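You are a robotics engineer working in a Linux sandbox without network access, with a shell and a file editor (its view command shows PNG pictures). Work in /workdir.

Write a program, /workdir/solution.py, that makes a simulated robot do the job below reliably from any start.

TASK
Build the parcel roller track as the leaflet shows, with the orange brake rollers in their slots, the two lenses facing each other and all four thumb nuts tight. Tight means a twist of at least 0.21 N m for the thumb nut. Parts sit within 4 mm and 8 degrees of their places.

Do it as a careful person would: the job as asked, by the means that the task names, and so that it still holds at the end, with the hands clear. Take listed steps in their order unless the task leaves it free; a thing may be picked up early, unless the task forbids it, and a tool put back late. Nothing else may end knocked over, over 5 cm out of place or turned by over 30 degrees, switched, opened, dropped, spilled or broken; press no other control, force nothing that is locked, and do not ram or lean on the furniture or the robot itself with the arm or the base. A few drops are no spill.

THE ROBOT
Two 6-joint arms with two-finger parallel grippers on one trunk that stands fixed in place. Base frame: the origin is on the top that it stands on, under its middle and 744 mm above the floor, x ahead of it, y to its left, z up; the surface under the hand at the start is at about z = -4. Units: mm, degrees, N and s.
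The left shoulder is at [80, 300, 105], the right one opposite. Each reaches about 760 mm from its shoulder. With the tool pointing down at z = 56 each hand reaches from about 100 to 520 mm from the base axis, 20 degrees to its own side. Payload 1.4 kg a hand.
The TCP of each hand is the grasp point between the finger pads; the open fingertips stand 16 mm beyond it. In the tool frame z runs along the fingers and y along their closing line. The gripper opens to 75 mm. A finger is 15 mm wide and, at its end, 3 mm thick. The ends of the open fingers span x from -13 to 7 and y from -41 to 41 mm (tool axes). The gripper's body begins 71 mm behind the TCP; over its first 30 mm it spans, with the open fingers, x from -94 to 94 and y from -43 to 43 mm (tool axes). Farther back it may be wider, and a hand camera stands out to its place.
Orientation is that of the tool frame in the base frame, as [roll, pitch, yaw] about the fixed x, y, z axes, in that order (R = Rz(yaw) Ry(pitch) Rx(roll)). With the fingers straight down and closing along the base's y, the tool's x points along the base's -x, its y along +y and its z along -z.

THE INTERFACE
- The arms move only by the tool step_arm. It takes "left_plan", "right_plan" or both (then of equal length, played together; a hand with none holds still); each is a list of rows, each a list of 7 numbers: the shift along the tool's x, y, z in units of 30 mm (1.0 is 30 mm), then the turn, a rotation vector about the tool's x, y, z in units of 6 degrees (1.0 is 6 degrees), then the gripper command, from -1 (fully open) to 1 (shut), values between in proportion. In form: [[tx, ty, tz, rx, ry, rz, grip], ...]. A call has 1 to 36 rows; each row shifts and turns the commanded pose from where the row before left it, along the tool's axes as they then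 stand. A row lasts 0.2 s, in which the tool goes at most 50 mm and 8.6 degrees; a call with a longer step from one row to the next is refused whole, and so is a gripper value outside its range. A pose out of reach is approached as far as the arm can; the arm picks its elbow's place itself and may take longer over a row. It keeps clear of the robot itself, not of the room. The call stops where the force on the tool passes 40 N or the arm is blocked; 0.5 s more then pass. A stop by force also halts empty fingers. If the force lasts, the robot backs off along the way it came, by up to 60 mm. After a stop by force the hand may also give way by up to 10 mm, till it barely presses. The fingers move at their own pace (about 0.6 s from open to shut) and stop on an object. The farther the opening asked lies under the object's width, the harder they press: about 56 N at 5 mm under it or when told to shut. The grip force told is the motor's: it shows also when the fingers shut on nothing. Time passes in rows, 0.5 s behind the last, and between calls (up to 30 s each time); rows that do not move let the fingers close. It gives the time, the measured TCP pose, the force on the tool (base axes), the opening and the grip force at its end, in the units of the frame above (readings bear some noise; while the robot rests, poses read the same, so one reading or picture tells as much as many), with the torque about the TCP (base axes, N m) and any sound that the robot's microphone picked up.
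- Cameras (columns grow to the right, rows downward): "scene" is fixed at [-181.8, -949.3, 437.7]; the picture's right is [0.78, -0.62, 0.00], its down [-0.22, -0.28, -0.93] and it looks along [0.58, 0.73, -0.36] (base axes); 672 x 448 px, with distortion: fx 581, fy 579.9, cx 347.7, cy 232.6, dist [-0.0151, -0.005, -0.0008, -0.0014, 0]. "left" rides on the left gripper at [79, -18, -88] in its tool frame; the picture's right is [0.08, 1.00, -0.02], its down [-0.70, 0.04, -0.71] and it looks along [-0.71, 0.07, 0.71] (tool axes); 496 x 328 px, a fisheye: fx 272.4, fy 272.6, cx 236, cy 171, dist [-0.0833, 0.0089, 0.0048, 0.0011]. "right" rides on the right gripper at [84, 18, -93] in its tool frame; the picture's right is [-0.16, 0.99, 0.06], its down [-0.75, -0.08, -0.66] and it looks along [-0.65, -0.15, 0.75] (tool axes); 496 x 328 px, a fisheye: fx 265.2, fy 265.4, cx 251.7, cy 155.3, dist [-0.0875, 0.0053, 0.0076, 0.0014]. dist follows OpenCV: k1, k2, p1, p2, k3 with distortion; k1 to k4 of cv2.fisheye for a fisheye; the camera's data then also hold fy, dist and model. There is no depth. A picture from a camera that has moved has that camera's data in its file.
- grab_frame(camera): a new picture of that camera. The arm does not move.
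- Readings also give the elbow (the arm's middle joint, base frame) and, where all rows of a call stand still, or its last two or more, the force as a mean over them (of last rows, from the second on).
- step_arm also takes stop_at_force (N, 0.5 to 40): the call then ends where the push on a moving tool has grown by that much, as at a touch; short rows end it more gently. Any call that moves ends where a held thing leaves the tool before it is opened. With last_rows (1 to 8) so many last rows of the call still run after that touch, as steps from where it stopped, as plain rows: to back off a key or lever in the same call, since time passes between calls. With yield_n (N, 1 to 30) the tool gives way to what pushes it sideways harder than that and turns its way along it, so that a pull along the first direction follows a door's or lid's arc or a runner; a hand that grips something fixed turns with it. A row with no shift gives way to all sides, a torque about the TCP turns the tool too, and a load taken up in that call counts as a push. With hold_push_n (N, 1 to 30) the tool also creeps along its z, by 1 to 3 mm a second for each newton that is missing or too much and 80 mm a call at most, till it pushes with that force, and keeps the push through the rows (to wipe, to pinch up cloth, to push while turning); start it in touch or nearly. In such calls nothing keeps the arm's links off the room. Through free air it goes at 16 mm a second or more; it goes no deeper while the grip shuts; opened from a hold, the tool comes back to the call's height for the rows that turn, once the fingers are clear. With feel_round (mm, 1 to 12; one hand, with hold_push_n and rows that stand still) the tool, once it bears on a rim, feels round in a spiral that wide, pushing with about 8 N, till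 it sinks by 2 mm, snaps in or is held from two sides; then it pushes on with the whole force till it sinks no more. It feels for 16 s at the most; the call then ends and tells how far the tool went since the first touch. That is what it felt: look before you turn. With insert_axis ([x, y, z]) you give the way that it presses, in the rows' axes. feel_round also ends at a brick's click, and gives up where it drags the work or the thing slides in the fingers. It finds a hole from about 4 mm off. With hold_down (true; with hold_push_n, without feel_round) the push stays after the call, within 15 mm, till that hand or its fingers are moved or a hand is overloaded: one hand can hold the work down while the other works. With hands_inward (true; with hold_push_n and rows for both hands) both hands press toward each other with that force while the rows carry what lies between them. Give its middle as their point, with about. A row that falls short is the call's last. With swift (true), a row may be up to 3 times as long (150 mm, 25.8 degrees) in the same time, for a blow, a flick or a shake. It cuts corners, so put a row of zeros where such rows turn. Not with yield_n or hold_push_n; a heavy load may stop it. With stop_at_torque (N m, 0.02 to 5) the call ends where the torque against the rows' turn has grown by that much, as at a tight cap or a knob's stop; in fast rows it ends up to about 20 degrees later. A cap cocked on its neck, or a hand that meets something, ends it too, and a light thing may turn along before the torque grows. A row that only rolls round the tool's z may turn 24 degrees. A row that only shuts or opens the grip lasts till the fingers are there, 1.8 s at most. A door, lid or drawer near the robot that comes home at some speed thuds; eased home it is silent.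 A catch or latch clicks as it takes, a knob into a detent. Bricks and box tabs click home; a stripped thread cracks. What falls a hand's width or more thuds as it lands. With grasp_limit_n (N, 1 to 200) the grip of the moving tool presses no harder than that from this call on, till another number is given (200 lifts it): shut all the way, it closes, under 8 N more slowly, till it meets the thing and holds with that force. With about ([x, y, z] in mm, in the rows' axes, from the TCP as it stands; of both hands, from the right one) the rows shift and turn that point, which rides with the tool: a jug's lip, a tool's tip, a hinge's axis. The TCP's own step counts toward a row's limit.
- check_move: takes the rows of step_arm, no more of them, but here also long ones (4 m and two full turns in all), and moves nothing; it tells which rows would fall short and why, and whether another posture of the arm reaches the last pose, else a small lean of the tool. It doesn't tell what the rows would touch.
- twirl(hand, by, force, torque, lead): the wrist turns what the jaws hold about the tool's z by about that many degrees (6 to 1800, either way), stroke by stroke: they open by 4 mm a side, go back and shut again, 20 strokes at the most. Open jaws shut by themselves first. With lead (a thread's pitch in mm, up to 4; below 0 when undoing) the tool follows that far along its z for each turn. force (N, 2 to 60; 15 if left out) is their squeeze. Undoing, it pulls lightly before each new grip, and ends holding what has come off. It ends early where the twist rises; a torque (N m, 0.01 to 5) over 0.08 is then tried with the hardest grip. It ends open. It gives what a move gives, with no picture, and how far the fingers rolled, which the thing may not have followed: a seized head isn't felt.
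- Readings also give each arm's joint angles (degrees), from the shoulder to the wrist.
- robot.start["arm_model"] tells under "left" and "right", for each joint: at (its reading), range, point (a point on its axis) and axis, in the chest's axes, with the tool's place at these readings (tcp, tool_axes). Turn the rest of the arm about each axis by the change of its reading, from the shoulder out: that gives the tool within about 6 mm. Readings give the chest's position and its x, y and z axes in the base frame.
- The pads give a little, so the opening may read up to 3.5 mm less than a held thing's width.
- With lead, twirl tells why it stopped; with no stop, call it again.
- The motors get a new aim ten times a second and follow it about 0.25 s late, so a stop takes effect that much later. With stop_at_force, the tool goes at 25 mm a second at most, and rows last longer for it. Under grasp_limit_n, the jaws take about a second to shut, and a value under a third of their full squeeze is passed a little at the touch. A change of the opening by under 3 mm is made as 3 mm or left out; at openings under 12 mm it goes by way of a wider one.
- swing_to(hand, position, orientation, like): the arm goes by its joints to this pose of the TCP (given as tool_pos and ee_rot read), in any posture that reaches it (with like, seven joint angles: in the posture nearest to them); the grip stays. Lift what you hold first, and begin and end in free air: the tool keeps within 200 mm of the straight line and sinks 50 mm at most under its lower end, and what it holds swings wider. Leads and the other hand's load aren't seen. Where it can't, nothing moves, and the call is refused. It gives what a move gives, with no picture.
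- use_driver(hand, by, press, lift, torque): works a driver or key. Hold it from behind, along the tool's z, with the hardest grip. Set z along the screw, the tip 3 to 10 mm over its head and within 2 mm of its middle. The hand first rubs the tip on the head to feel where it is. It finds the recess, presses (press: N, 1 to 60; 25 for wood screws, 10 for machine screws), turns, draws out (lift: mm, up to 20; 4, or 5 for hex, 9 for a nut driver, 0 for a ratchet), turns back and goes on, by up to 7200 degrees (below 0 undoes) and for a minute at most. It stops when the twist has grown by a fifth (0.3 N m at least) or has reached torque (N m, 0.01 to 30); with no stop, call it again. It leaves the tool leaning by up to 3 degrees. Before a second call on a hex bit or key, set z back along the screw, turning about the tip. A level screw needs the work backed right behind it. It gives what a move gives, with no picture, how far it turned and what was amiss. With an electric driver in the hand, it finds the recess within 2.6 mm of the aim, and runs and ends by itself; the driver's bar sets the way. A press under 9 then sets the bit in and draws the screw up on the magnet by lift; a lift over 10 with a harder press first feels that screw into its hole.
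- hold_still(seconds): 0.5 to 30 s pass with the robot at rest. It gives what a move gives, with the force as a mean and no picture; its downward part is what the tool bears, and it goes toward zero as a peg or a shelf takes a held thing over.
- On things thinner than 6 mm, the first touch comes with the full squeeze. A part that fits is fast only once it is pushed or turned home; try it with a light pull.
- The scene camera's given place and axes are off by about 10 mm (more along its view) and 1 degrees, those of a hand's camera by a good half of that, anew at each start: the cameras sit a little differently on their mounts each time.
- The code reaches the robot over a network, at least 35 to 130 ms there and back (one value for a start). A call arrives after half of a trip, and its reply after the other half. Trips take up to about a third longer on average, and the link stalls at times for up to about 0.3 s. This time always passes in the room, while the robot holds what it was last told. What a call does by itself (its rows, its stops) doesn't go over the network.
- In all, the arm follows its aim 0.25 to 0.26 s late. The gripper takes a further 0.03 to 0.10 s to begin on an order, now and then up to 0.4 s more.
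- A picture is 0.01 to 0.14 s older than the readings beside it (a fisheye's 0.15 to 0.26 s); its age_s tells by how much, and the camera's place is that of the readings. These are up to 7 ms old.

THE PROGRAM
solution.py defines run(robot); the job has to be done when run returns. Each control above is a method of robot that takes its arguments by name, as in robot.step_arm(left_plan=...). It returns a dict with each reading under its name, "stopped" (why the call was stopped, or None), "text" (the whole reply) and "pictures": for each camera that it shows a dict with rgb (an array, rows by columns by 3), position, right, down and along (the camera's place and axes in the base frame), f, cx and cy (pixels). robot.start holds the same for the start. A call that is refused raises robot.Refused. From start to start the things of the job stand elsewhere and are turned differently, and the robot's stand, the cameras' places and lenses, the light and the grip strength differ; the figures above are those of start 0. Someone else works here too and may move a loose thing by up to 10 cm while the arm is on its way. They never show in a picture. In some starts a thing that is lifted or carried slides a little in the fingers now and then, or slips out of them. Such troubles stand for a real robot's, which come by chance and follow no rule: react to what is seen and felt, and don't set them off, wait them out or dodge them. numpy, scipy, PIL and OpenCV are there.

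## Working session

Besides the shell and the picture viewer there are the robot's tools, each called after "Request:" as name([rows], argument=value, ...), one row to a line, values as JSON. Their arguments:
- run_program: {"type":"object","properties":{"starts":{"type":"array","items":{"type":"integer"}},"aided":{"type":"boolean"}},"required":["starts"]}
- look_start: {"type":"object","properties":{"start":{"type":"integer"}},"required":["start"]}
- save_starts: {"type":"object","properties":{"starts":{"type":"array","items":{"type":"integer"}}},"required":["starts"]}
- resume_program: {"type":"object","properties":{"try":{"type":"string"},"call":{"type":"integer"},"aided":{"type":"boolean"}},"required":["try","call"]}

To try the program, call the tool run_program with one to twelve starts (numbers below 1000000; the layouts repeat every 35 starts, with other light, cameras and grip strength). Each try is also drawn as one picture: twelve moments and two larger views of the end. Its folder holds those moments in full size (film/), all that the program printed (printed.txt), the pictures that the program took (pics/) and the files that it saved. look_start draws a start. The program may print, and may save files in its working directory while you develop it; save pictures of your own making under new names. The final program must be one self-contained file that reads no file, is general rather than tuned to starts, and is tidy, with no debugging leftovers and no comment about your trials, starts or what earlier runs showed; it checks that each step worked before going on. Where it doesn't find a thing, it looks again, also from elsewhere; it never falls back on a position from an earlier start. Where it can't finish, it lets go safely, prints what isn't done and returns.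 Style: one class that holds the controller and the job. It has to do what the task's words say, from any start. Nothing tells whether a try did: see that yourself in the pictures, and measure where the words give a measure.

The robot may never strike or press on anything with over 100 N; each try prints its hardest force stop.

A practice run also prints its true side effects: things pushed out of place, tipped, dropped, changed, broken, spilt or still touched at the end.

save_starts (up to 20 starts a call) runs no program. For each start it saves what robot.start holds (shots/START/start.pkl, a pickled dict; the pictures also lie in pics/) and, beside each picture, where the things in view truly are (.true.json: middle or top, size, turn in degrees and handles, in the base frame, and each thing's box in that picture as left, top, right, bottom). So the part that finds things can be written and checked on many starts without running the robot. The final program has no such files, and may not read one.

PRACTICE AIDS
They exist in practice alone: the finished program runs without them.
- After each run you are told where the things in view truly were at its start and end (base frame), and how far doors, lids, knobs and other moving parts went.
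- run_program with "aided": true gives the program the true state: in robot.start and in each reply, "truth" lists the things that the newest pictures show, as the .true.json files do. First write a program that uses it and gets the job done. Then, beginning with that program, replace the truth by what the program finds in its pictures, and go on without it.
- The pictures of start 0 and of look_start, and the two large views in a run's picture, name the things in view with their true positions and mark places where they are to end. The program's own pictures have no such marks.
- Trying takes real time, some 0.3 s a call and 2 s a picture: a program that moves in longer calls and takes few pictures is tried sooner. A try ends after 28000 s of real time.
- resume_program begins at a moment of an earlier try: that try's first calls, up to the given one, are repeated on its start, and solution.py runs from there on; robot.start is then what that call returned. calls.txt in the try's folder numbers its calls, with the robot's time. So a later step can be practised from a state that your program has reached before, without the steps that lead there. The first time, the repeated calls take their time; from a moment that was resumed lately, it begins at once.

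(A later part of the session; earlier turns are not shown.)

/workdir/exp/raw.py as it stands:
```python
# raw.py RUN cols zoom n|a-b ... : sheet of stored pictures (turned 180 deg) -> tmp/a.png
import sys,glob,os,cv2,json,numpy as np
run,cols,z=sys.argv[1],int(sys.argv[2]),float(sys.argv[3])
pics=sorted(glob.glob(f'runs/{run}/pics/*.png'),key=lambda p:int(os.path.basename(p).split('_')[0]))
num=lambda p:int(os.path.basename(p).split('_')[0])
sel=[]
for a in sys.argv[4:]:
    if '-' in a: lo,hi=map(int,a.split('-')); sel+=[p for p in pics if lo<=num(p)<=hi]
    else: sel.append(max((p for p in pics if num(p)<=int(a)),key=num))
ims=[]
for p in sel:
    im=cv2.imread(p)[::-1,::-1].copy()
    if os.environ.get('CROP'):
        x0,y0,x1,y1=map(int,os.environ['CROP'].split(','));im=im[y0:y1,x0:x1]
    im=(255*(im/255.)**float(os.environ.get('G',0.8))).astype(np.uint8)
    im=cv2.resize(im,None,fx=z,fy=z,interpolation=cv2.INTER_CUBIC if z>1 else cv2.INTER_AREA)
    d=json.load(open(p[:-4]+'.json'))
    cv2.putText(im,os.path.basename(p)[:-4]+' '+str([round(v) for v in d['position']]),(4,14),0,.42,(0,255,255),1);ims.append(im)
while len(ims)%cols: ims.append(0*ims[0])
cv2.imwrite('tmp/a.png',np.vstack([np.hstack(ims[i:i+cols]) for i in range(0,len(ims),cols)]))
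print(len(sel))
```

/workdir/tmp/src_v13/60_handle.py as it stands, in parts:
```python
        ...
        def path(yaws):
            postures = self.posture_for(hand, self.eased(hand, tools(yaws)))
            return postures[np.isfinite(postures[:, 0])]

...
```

View /workdir/tmp/a.png

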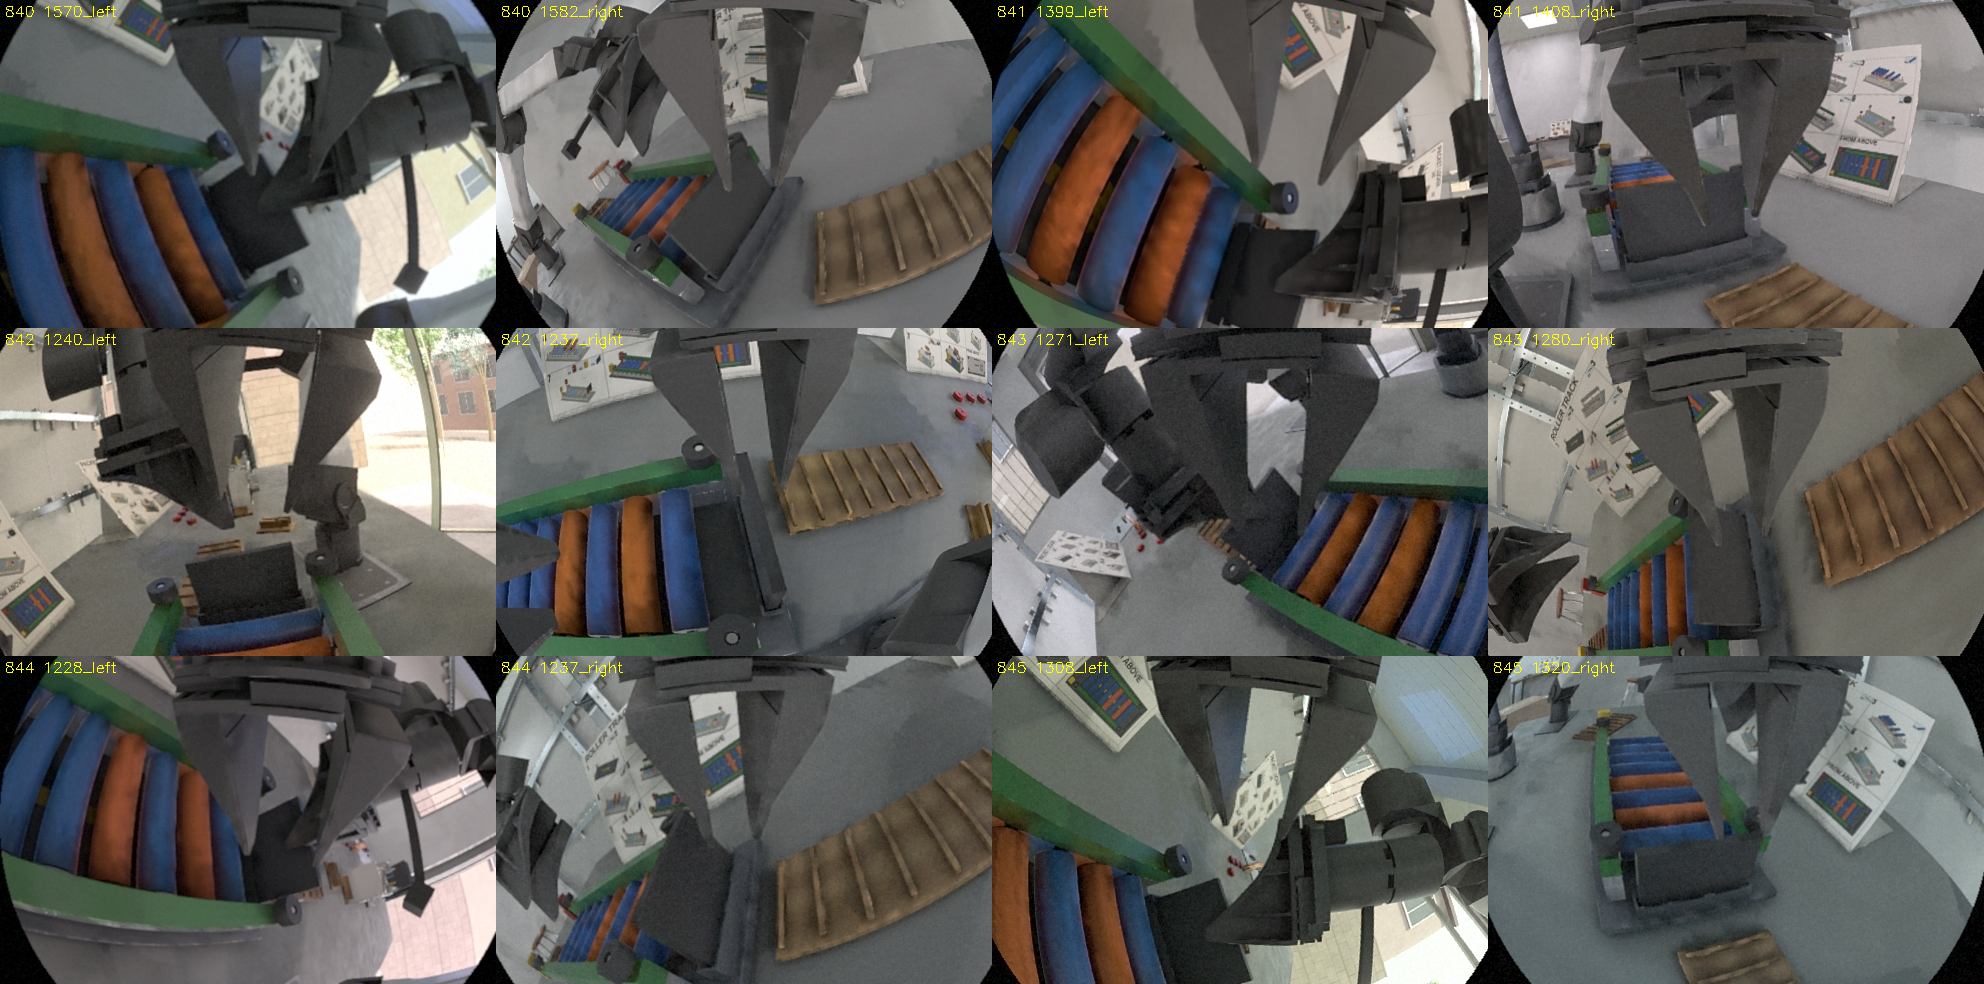

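View /workdir/tmp/b.png

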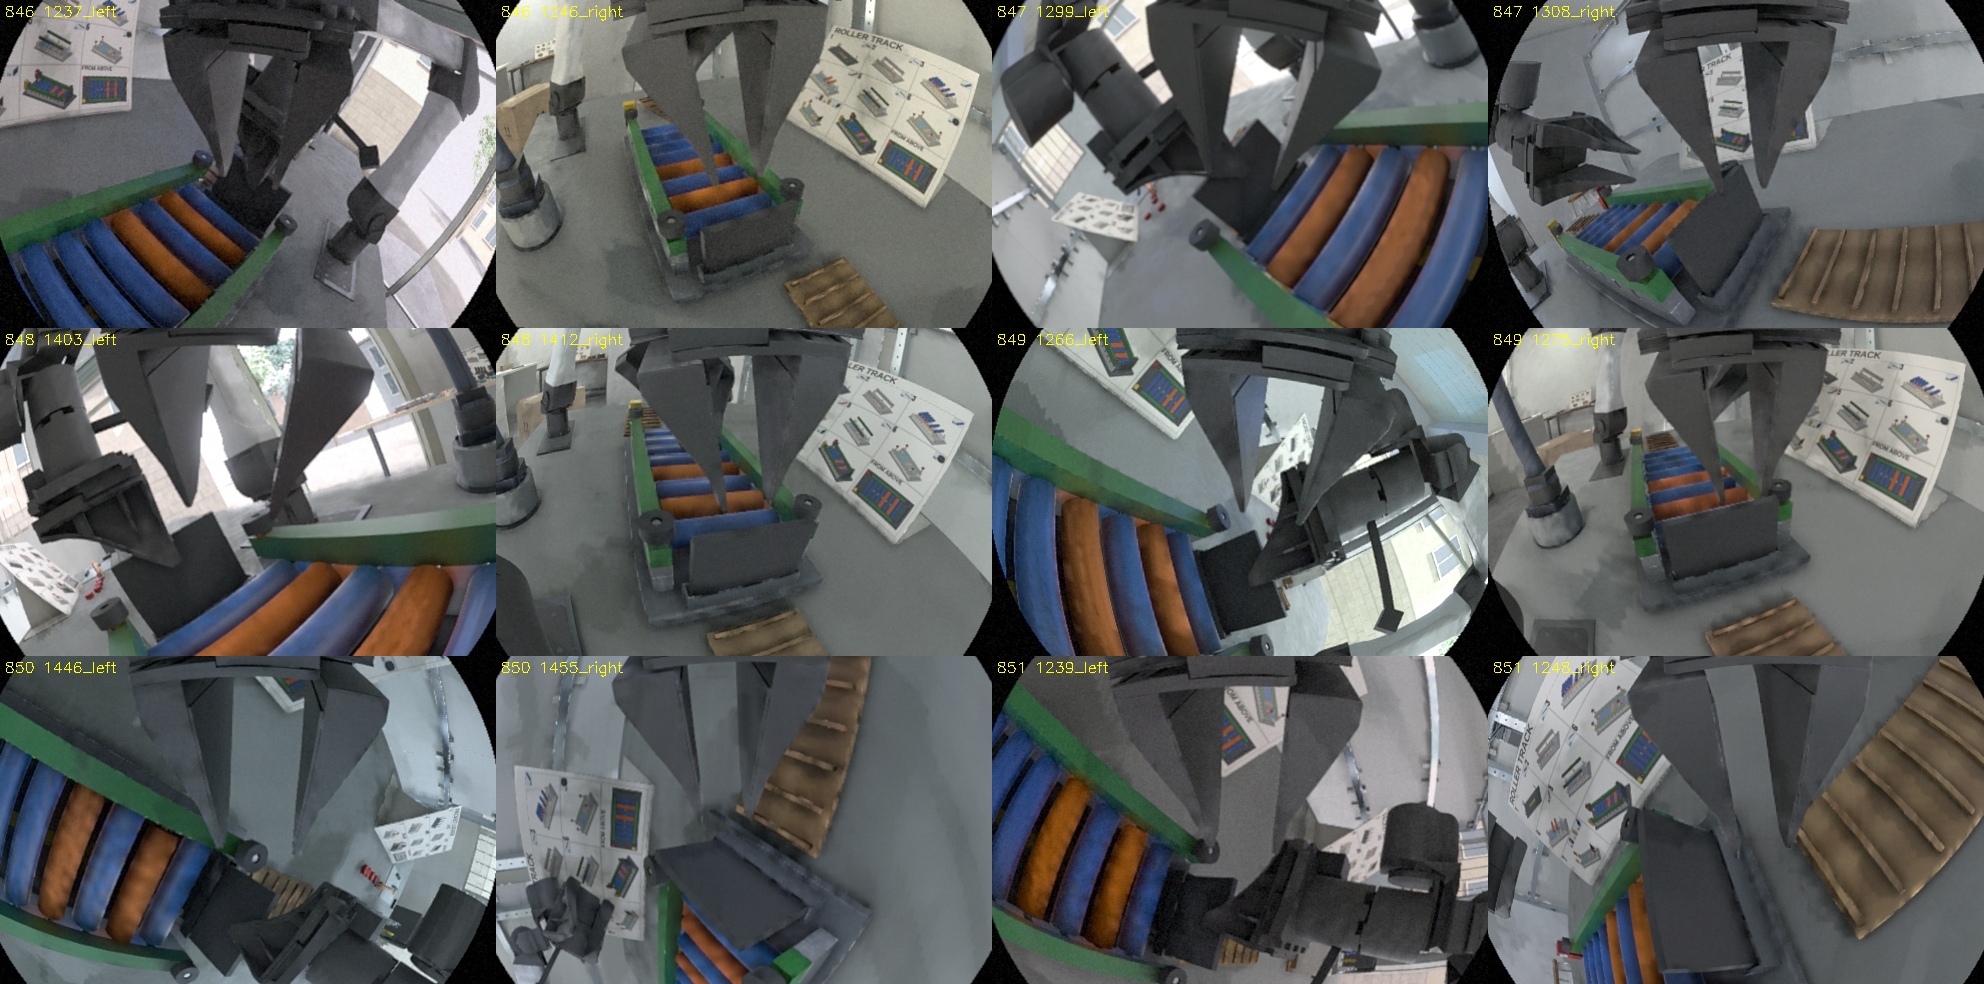

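```bash
cd /workdir; python3 - <<'E'
import glob,os,cv2,json,numpy as np
ims=[]
for s in (840,845,849,851):
    pics=sorted(glob.glob(f'runs/060_start{s}/pics/*.png'),key=lambda p:int(os.path.basename(p).split('_')[0]))
    hands=''.join('L' if 'left' in p else 'R' for p in pics); k=hands.rfind('LLLLLL')+6
    print(s,hands[-45:])
    for p in (pics[k-3],pics[k-2],pics[k-1]):
        im=cv2.imread(p)[::-1,::-1].copy();im=(255*(im/255.)**0.7).astype(np.uint8)[60:328,80:416];im=cv2.resize(im,None,fx=1.4,fy=1.4,interpolation=cv2.INTER_CUBIC)
        cv2.putText(im,f'{s} '+os.path.basename(p)[:-4],(4,16),0,.5,(0,255,255),1);ims.append(im)
cv2.imwrite('tmp/b.png',np.vstack([np.hstack(ims[i::3]) for i in range(3)]))
for s,a,b in ((841,140,330),(849,1180,1280)):
    print(s,[os.path.basename(p)[:-4] for p in sorted(glob.glob(f'runs/060_start{s}/pics/*.png'),key=lambda p:int(os.path.basename(p).split('_')[0])) if a<=int(os.path.basename(p).split('_')[0])<=b])
E
```

```text
840 RRRRRRRRLLLLLLLLLLLLLLLLLLLLLLLRRRRRLRLRLRRRR
845 RRRRRRRRRRLLLLLLLLLLLLLLLLLLLLLRRRRRLRLRLRRRR
849 RRRRLLLLLLLLLLLLLLLLLLLLLLLRRRRRRRRRRLRLRLRRR
851 RRRRRRRRRRRLLLLLLLLLLLLLLLLLLLLLRRRRRLRLRLRRR
841 ['141_left', '146_left', '150_left', '153_left', '160_right', '162_right', '168_right', '171_right', '174_right', '177_left', '180_right', '181_left', '188_right', '189_left', '191_right', '192_left', '195_right', '198_right', '204_left', '206_left', '212_left', '215_left', '217_left', '220_right', '222_left', '223_right', '228_left', '229_right', '231_left', '232_right', '243_right', '246_right', '249_right', '253_right', '255_right', '262_right', '265_right', '268_right', '271_left', '273_right', '274_left', '278_right', '279_left', '281_right', '282_left', '285_right', '289_right', '294_right', '296_right',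 '301_right', '304_right', '306_right', '308_right', '313_right', '316_right', '320_right', '323_right', '325_right', '329_right']
849 ['1180_left', '1183_left', '1187_left', '1189_left', '1195_left', '1198_left', '1200_left', '1203_left', '1212_left', '1215_left', '1218_left', '1221_left', '1226_right', '1228_right', '1235_right', '1238_right', '1241_right', '1244_right', '1246_right', '1250_right', '1253_right', '1255_right', '1258_left', '1260_right', '1261_left', '1265_right', '1266_left', '1269_right', '1272_right', '1275_right']
```

View /workdir/tmp/b.png

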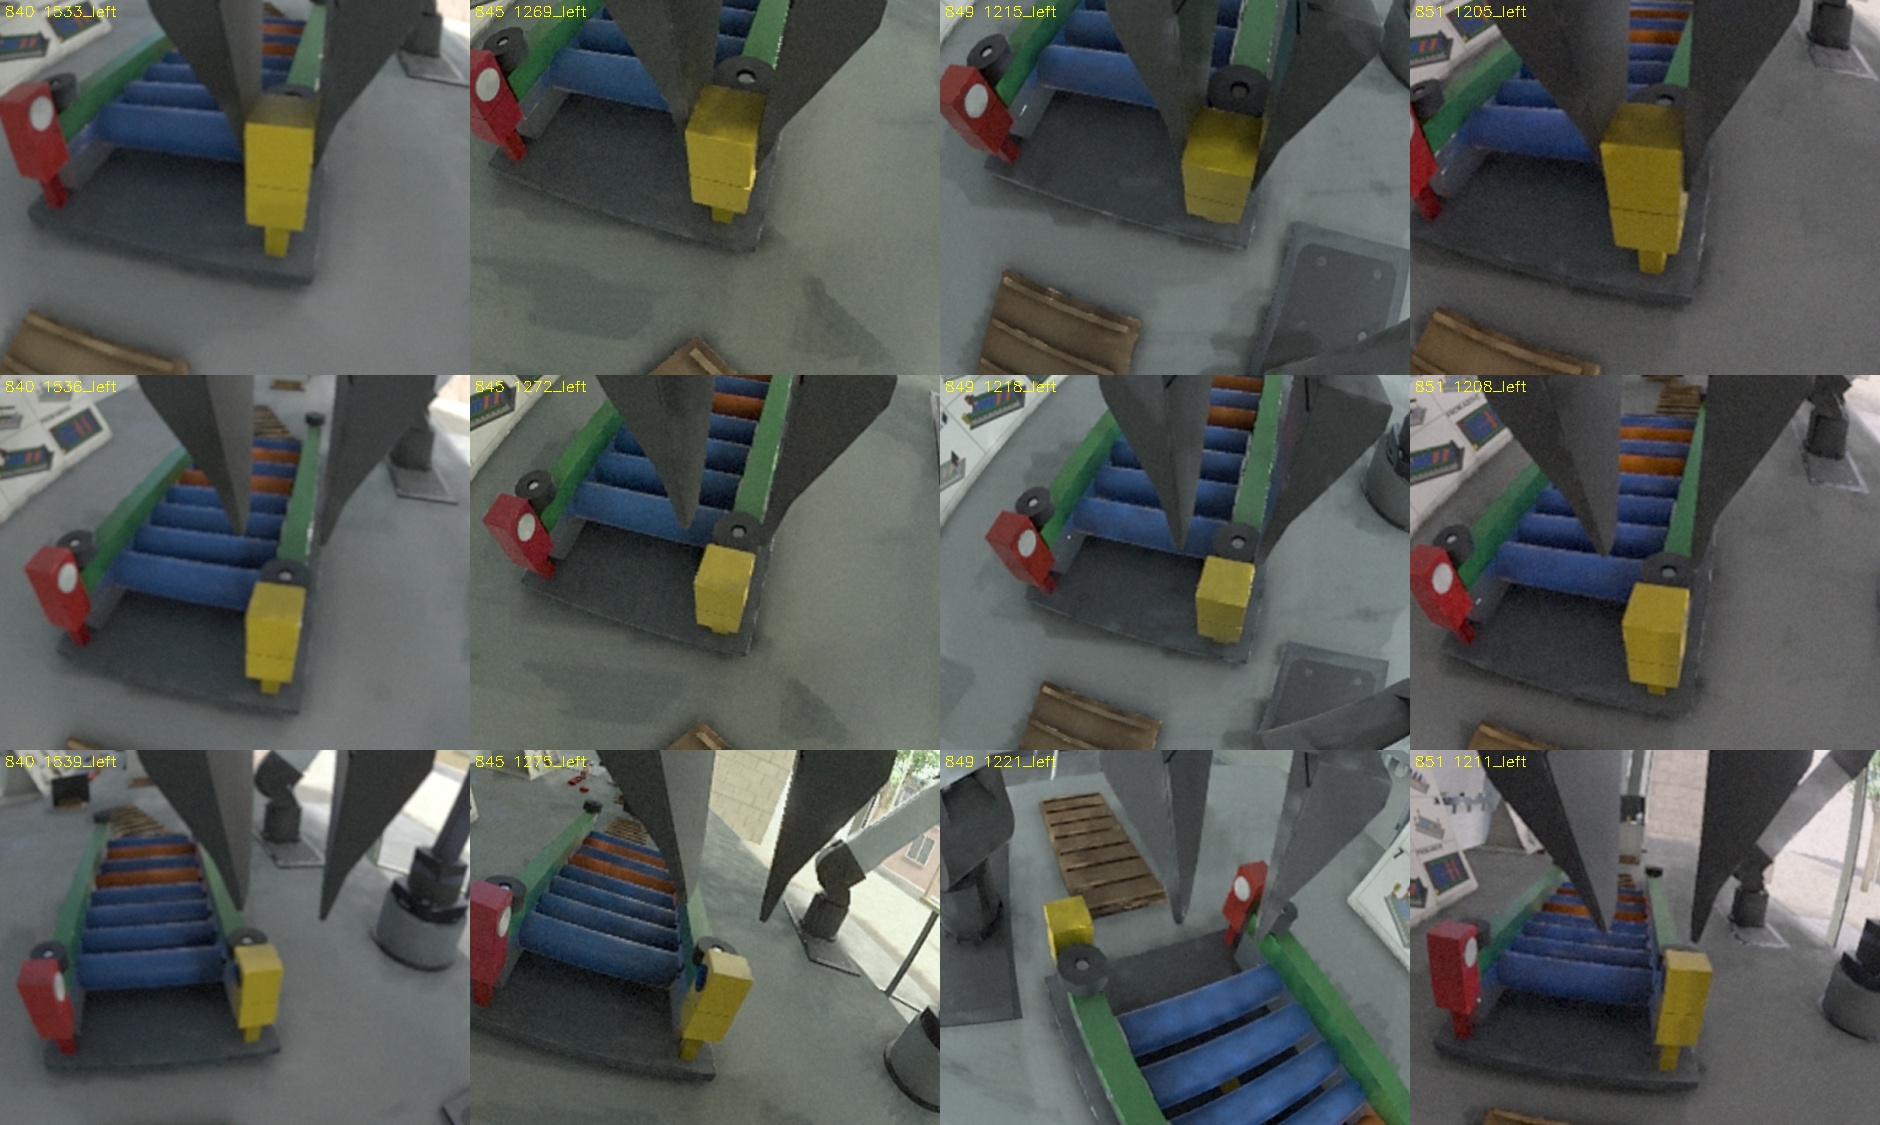

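```bash
cd /workdir; python3 exp/raw.py 060_start841 5 0.78 285-360; cp tmp/a.png tmp/c.png; python3 exp/raw.py 060_start849 4 0.9 1226-1250; python3 - <<'E'
import cv2,numpy as np,glob,os
def crop(s,n,x,y,r=37):
    im=cv2.imread(glob.glob(f'runs/060_start{s}/pics/{n}_*.png')[0])[::-1,::-1];im=(255*(im/255.)**0.6).astype(np.uint8)
    im=cv2.resize(im[y-r:y+r,x-r:x+r],(446,446),interpolation=cv2.INTER_CUBIC);cv2.putText(im,f'{s} {n}',(4,16),0,.5,(0,255,255),1);return im
a=cv2.imread('tmp/a.png');row=np.hstack([crop(849,1221,172,190),crop(849,1275,150,115),crop(851,1211,272,240),crop(851,1208,258,240)])
cv2.imwrite('tmp/a.png',np.vstack([a,cv2.resize(row,(a.shape[1],446))]))
E
```

```text
24
8
```

View /workdir/tmp/a.png

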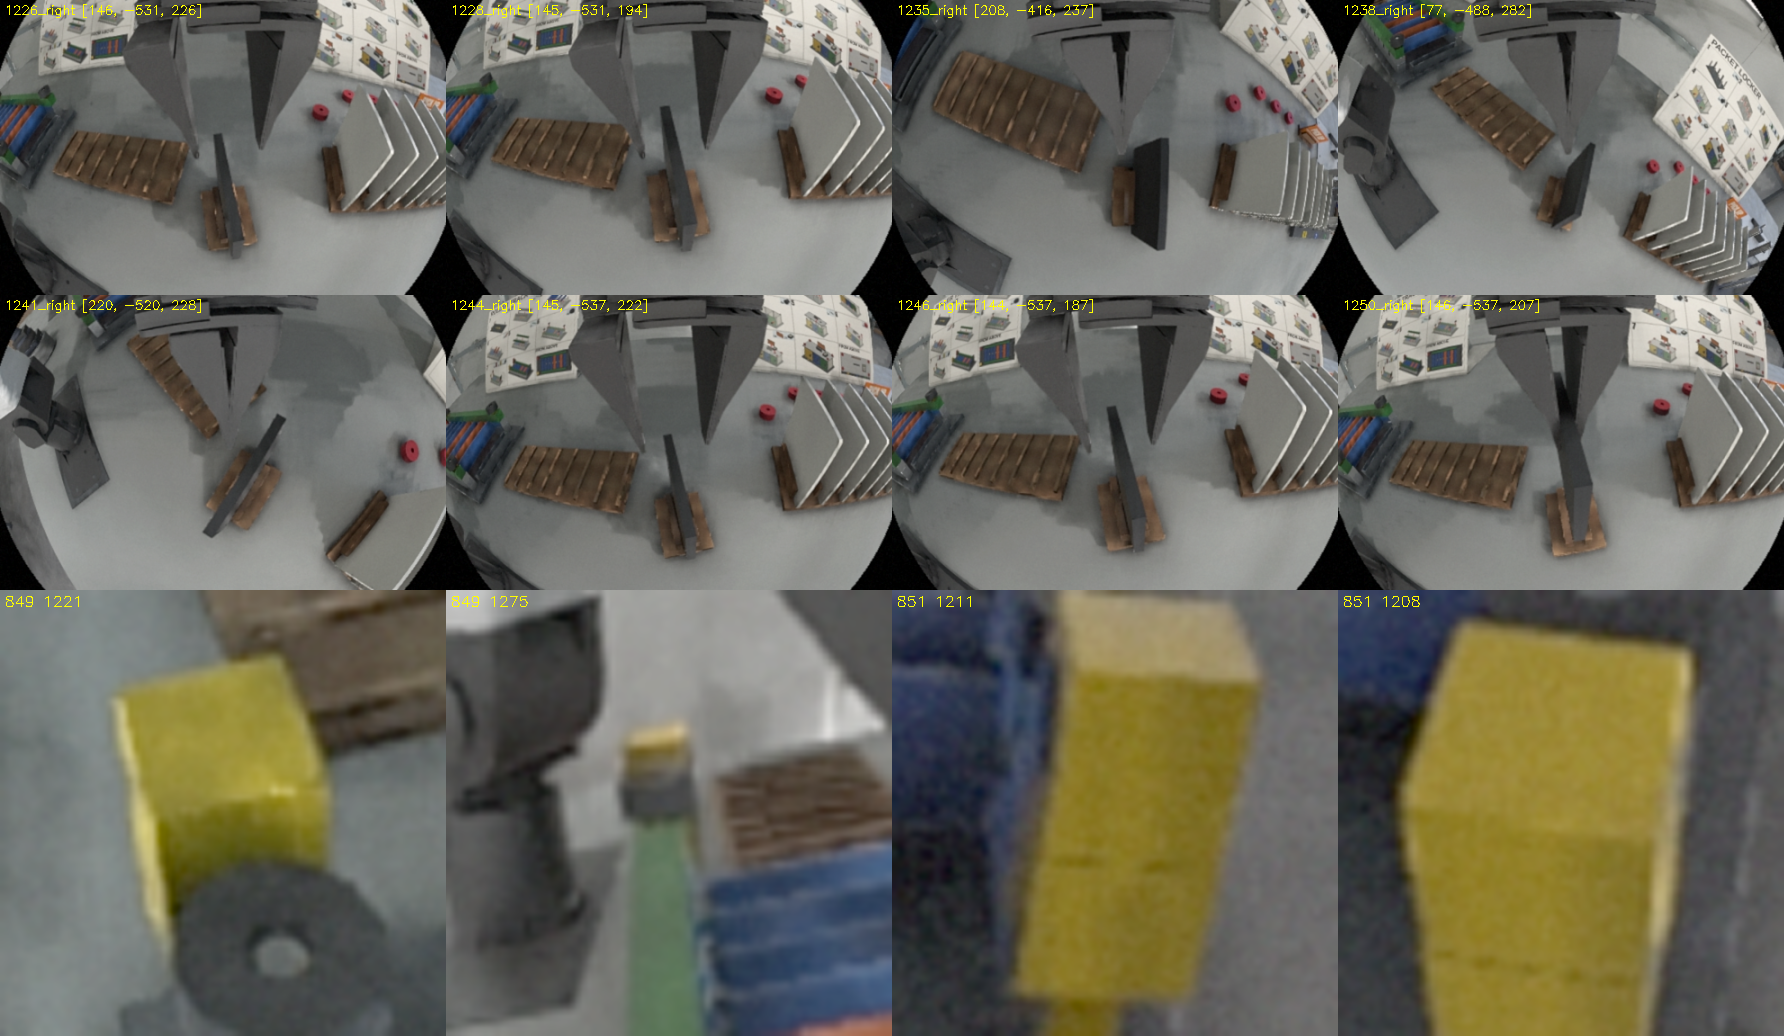

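View /workdir/tmp/c.png

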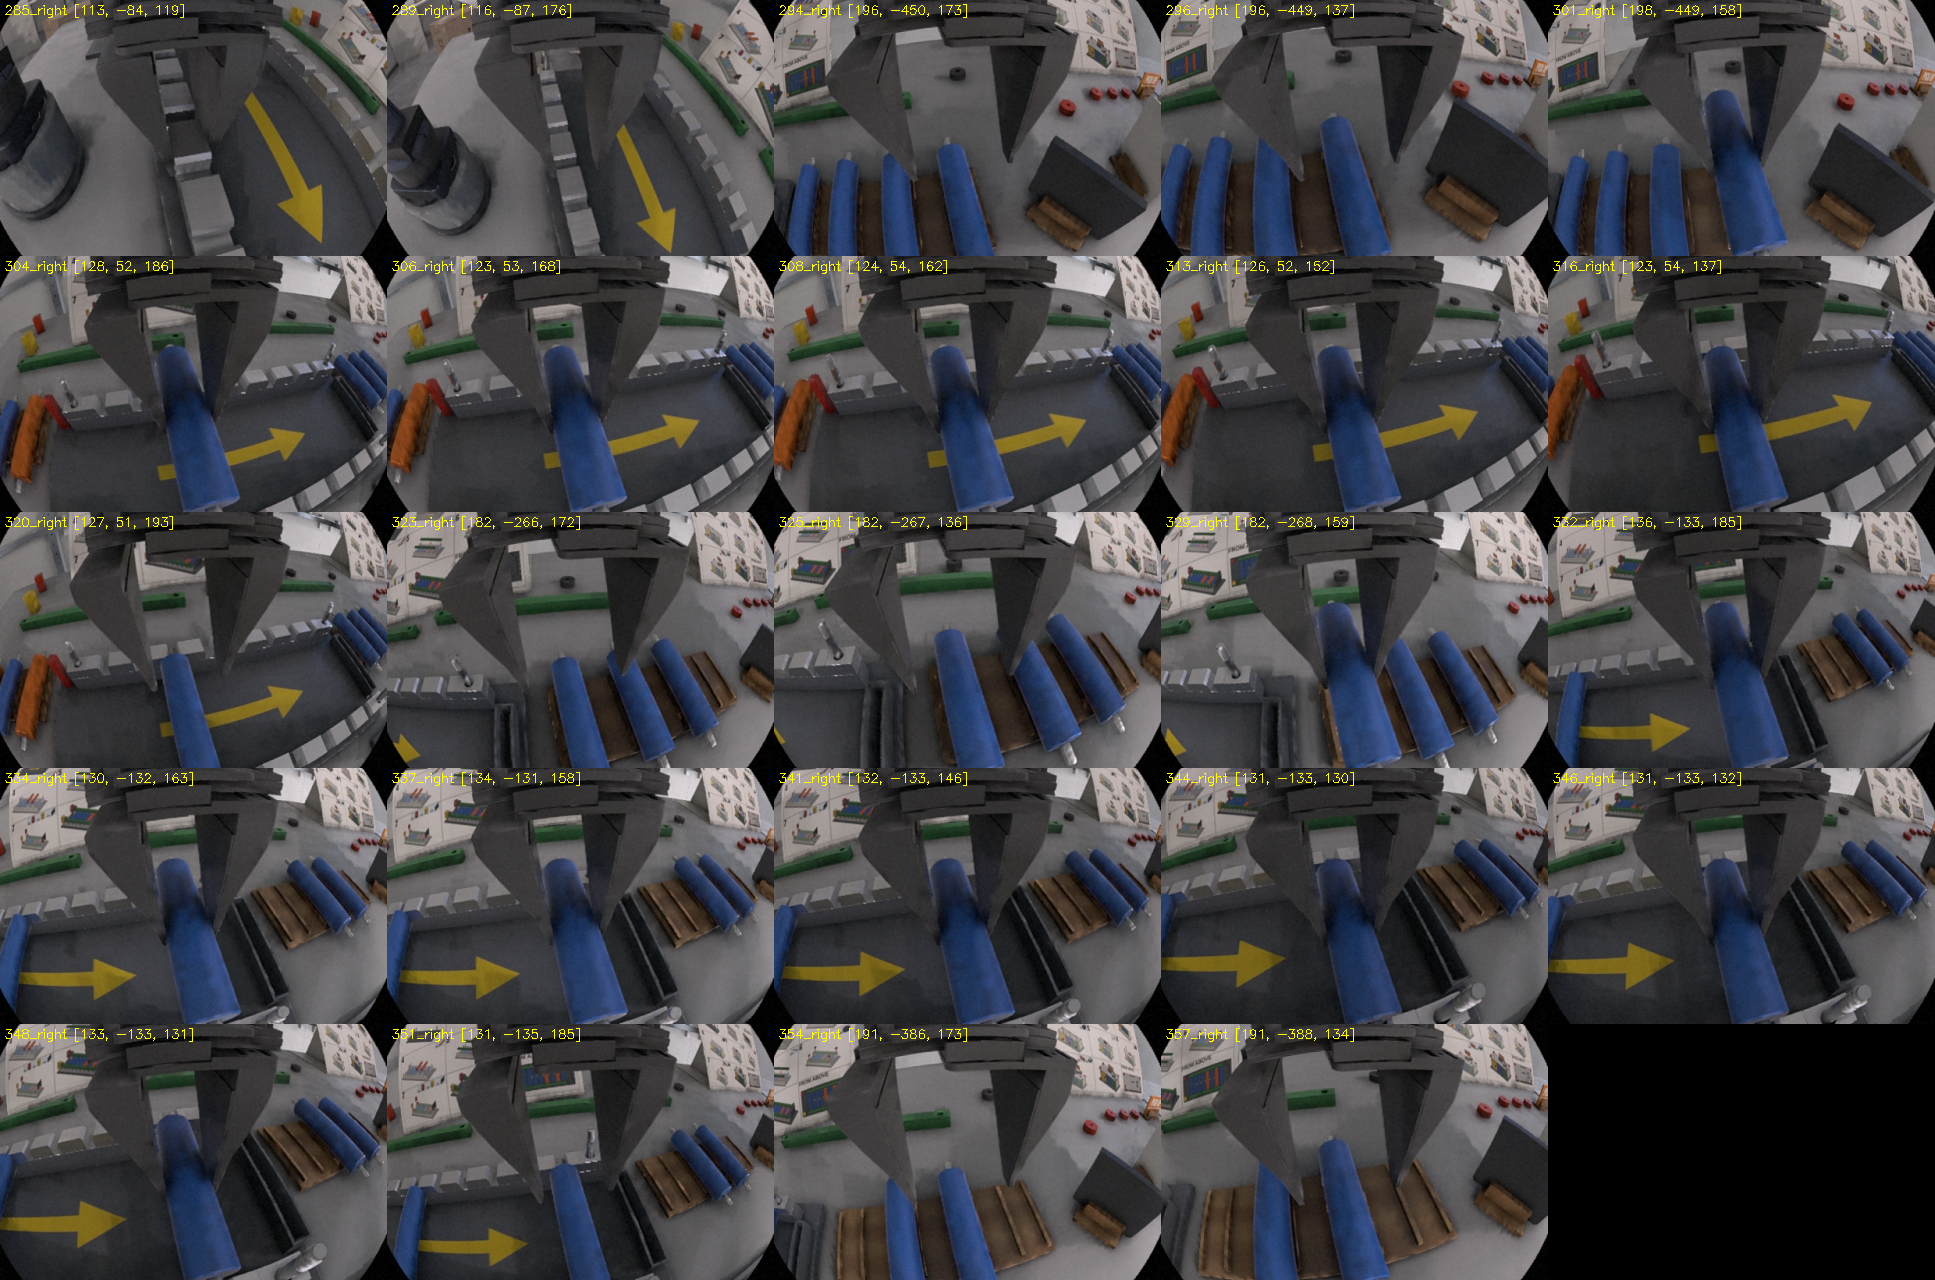

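```bash
cd /workdir; python3 exp/raw.py 060_start841 5 0.78 198-268; cp tmp/a.png tmp/c.png; sed -n 178,222p runs/060_start841/calls.txt | tr '\n' ';'; python3 exp/raw.py 060_start851 4 0.9 1172-1203
```

```text
21
178 359.3 s step_arm;179 362.3 s step_arm;180 364.7 s step_arm;181 367.9 s step_arm;182 368.0 s grab_frame;183 371.9 s step_arm;184 372.7 s swing_to;185 372.7 s grab_frame;186 375.3 s step_arm;187 375.4 s grab_frame;188 382.6 s step_arm;189 383.4 s swing_to;190 383.5 s grab_frame;191 386.2 s step_arm;192 386.3 s grab_frame;193 386.6 s grab_frame;194 388.5 s step_arm;195 390.3 s step_arm;196 392.3 s step_arm;197 392.4 s grab_frame;198 392.7 s grab_frame;199 394.8 s step_arm;200 394.9 s grab_frame;201 395.2 s grab_frame;202 397.8 s step_arm;203 398.6 s swing_to;204 400.0 s step_arm;205 403.3 s step_arm;206 411.6 s step_arm;207 415.1 s step_arm;208 415.9 s swing_to;209 419.4 s step_arm;210 420.2 s swing_to;211 420.3 s grab_frame;212 422.9 s step_arm;213 423.7 s swing_to;214 423.7 s grab_frame;215 426.7 s step_arm;216 427.7 s swing_to;217 427.8 s grab_frame;218 440.1 s step_arm;219 440.9 s swing_to;220 441.0 s grab_frame;221 443.4 s step_arm;222 443.4 s grab_frame;11
```

View /workdir/tmp/c.png

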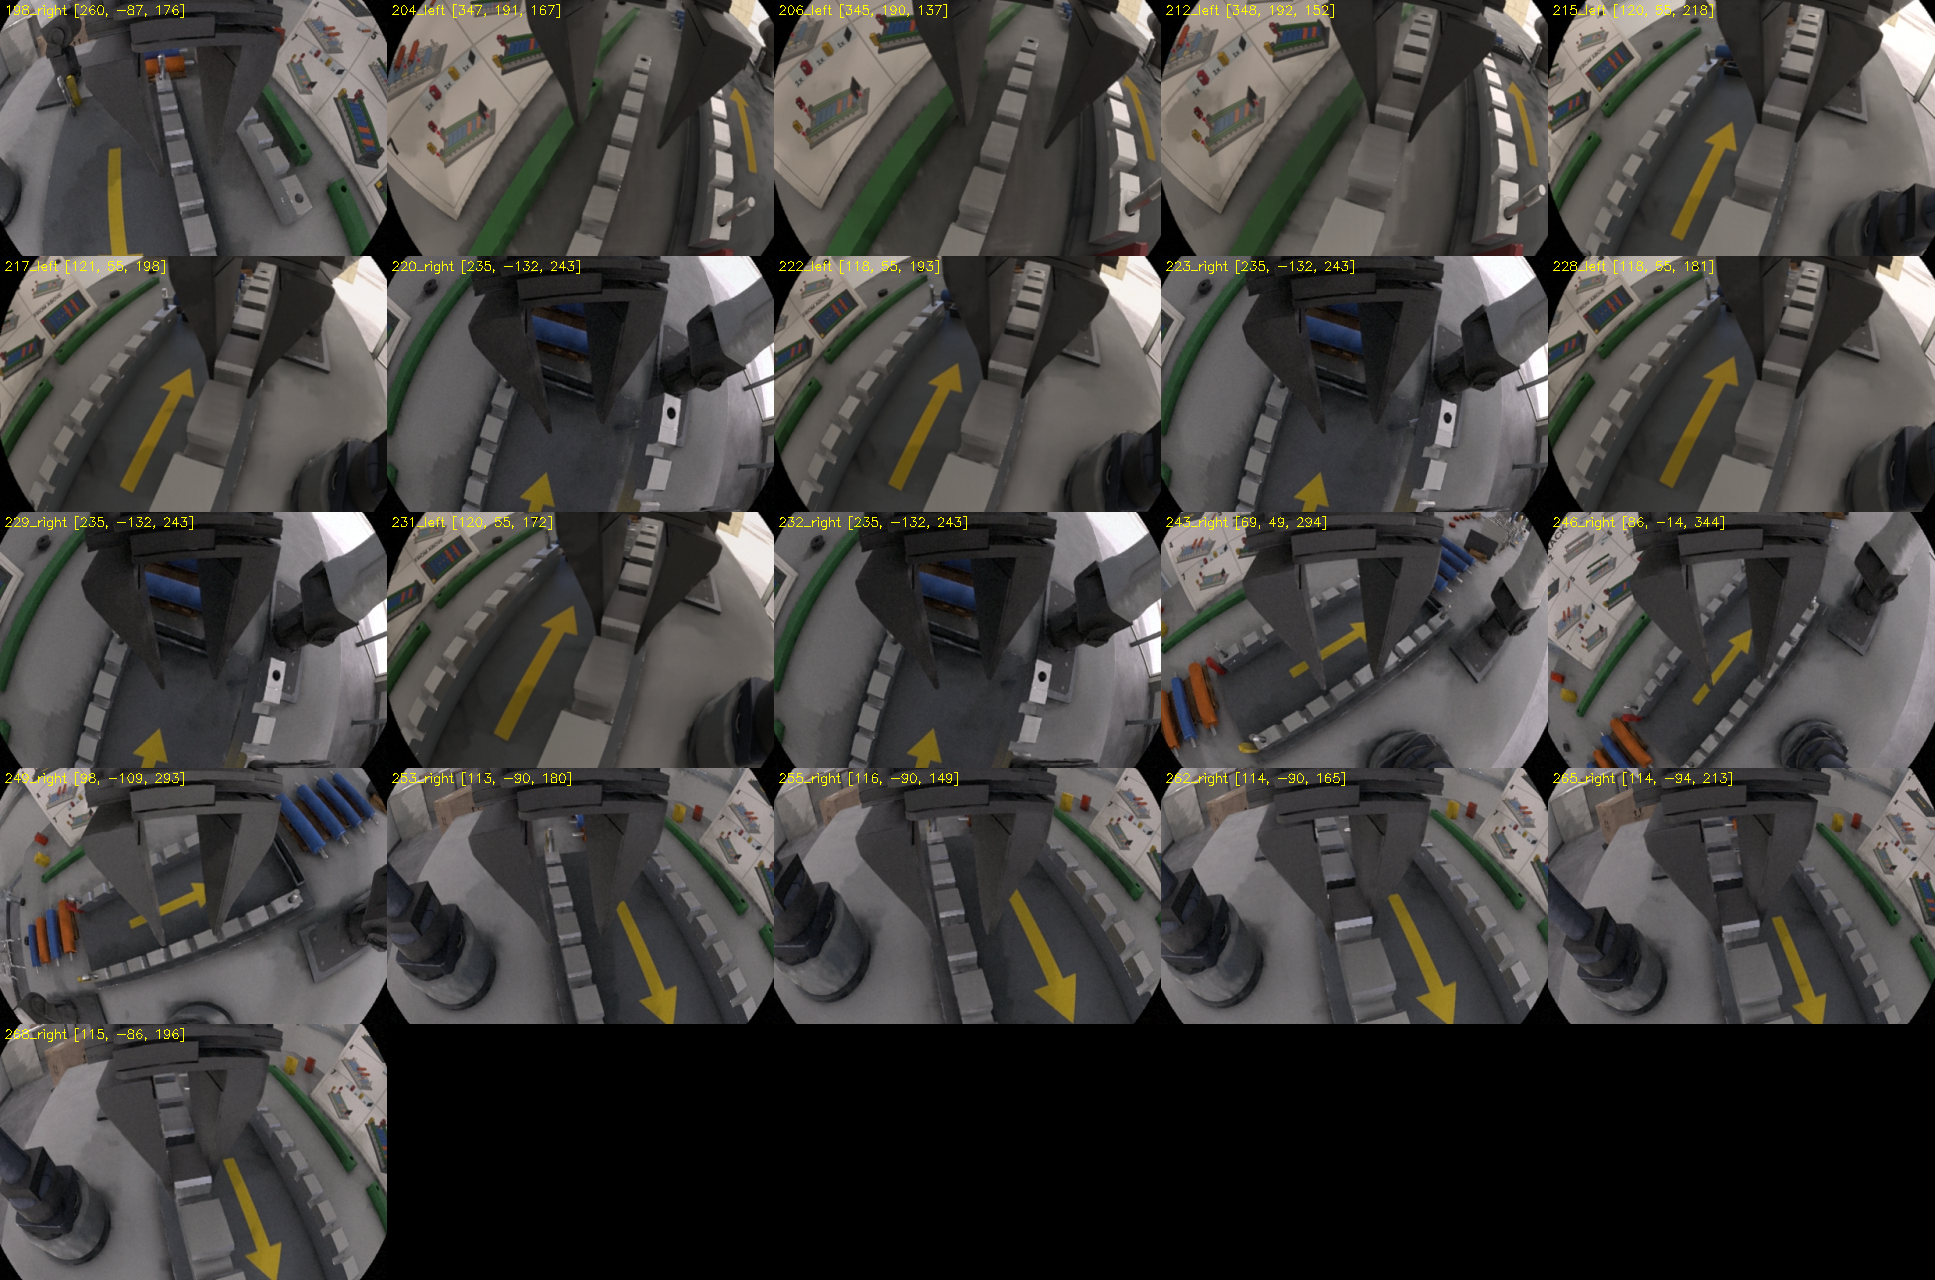

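View /workdir/tmp/a.png

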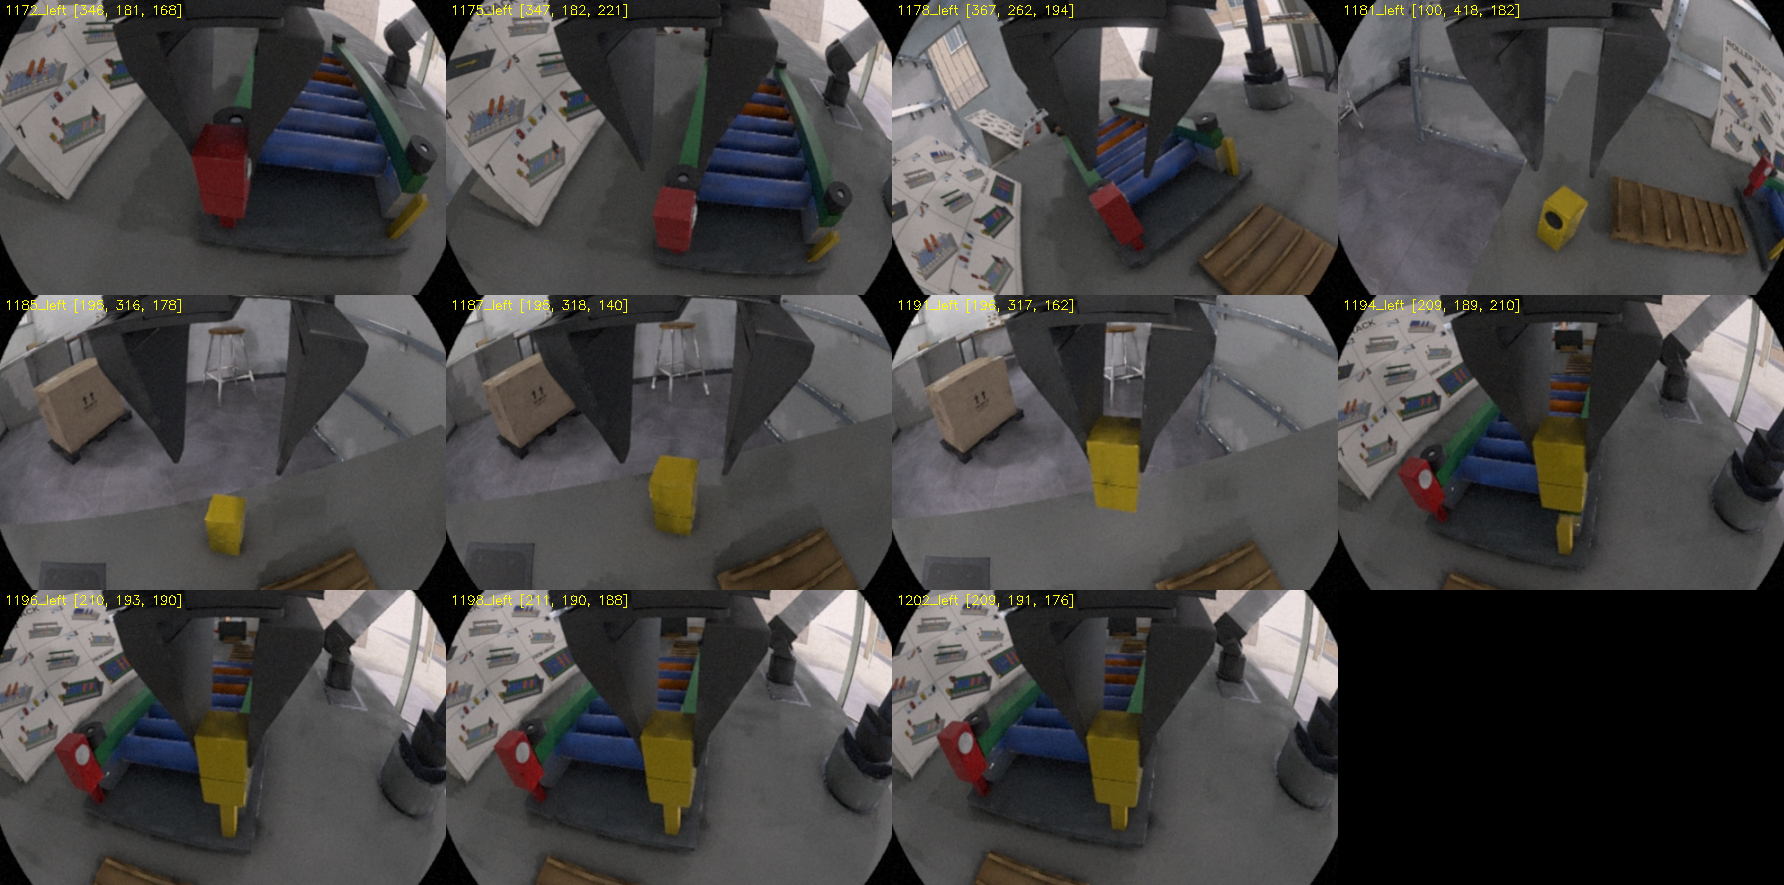

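```bash
cd /workdir; python3 exp/raw.py 060_start841 3 0.9 141-153 204 206; cmp solution.py runs/060_start851/solution.py && cmp solution.py tmp/final_v13.py && echo same; python3 exp/lint.py; grep -n "self.lose(" src/30_motion.py src/20_vision.py; grep -n -B4 "self.lose(" src/30_motion.py; grep -n "#" solution.py | cut -c1-150 | sed -n 1,70p
```

```text
6
same
methods unused ['__init__']
fields unused []
self undefined set()
longest 136 doc The controller of both arms and the job that they do.
2118 print("Mishap:", trouble)
2128 print("Not done: " + ", ".join(undone) if undone else "The track is built.")
src/30_motion.py:73:            self.lose(arm.held)
69-            trust = np.where(np.abs(arm.joints - before) < 0.06, 0.8, 0.3) * [way < 0, way > 0]
70-            arm.trim = np.clip(arm.trim + trust * (last - self.posture(hand)), -0.9, 0.9)
71-        self.note("follow", hand=hand, way=way, travel=travel, lead=commands[-1] - arm.joints, q=arm.joints, err=postures[-1] - self.posture(hand), held=arm.held and arm.held.kind, free=free)  # DEV
72-        if arm.held and arm.width < FITS[arm.held.kind].width * self.size * 0.75 - 3.5:
73:            self.lose(arm.held)
30:# The arm: each joint's offset from the one before and its axis, then the TCP's offset from the last joint.
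36:SAG = np.array([0, 0.045, 0.02, 0.42, 0.6, 0.85])  # degrees that a link droops under each N m
37:PLAY = np.array([0.22, 0.06, 0.04, 0.05, 0.10, 0.10])  # how far a link trails its motor
38:GIVE = np.degrees(1 / np.array([80, 80, 80, 10, 10, 10]))  # degrees that a motor yields to each N m
39:FRICTION = np.array([0.44, 0.36, 0.36, 0.76, 0.66, 0.82])  # how far an unloaded motor trails its command
40:DRAG = np.array([0, 0.12, 0.125, 0.4, 0.6, 0.6])  # how much farther under each N m
41:JERK = np.array([0.08, 0.18, 0.22, 0.16, 0.10, 0.14])  # by how much a joint that moves misses its aim
42:SLACK = np.array([0.10, 0.08, 0.08, 0.15, 0.15, 0.20])  # what the calibration leaves unexplained
44:# The left arm's postures for looking over the bench, with the camera on one side of the fingers and then on the other.
47:# Where on the base plate the left hand looks to calibrate itself, from how far, how steeply and toward which bearing.
50:PADS = np.array([0, 0, 10.0])  # the middle of what the fingertips touch, in the tool's frame
51:TILTS = np.r_[-55.5:-42:1.5, -42:42:6, 42:56:1.5]  # of the fingers against a part's upright
52:# A finger's cross sections: z, its thickness at the front, the x and thickness of its ridge, the x of its back edge.
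55:# Boxes round the arm, by the frame that they ride on: -1 is the foot, 0 to 5 the joints, 6 the tool.
61:# The zones round its foot that the robot keeps a hand out of, each as the corners of a core and the distance from it.
64:# The kit at size 1, in the base plate's frame: x along the arrow, z up from the bench. Its loose parts lie within
65:# the spread of the plate's middle.
71:# The tips of the studs and of the posts.
74:# How each part is held and put in: its width and the height of the grip on it, how far the fingertips reach beyond that,
75:# the grip's turns about z and shifts along x, the turns about z and about x that leave the part the same, how far it sinks
76:# onto its seat, and its weight in N.
88:# How each part shows from above: how many there are, the pictures' layer and the contrast that counts as faint in it, the
89:# heights at which it shows, how high its origin lies, half its length, and the turn after which it looks the same.
105:# A nut: how high over its seat the thread takes, its pitch, how far the fingers open round it, their squeeze in N while it
106:# runs down, and the twists in N m that the wrist reads, friction included, when it is snug and when it is tight.
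108:RACKS = {"roller": (44, 24, 9), "brake": (44, 24, 9), "stop": (33, 24, 27)}  # half length, half width and height
111:FALLEN = {kind: "fallen " + kind for kind in ("rail", "bar", *BLOCKS)}  # a part on its side counts as a kind of its own
112:MEETING = np.array([[190, -130, 140], [420, 130, 300]])  # the space in which one hand passes a part to the other
113:# The leaflet at width 1: its height, its lean, and the middle and the scale of its view from above.
115:CREASE = 0.75  # the cosine under which two faces meet in an edge that shows
116:CELL = 2.5  # of the maps of the bench
118:HUES = {"red": (0, 15), "orange": (23, 17), "yellow": (50, 20), "green": (125, 55), "blue": (218, 30)}  # middle and spread
313:    # ---- Kinematics
374:        spans = np.exp(-1j * np.radians(np.cumsum(joints[..., 1:4], -1))) * (LINKS[2:5] @ (1, 0, 1j))  # outward + 1j * upward
393:    # ---- The estimate
487:    # ---- Pictures
544:    # ---- Fitting models to pictures
626:        slants = heights[edges[which, 2:]] * scale / depth[:, None]  # at a grazing angle paint mirrors and loses its colour
724:            # The last three columns stand for blur that fattens or shifts the whole outline.
807:    # ---- Moving
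910:    # ---- Keeping clear
947:                if thing.kind in UPRIGHTS:  # slim enough to slip between the hand's points
1010:    # ---- Finding things
1072:        if kind == "stop" and not self.steps:  # at first it stands in a wooden rack
1076:        on_track = self.steps and kind in (*BEAMS, *ROLLERS)  # these show even where they have dropped on it
1386:    # ---- Choosing grips
1585:    # ---- Handling
1658:        self.snags.append(aim())  # till it has worked
1672:        if part.kind in ROLLERS and arm.width > width + 0.5:  # a fingertip has caught a rib of the rack as well
1976:    # ---- Screwing
2050:    # ---- The job
```

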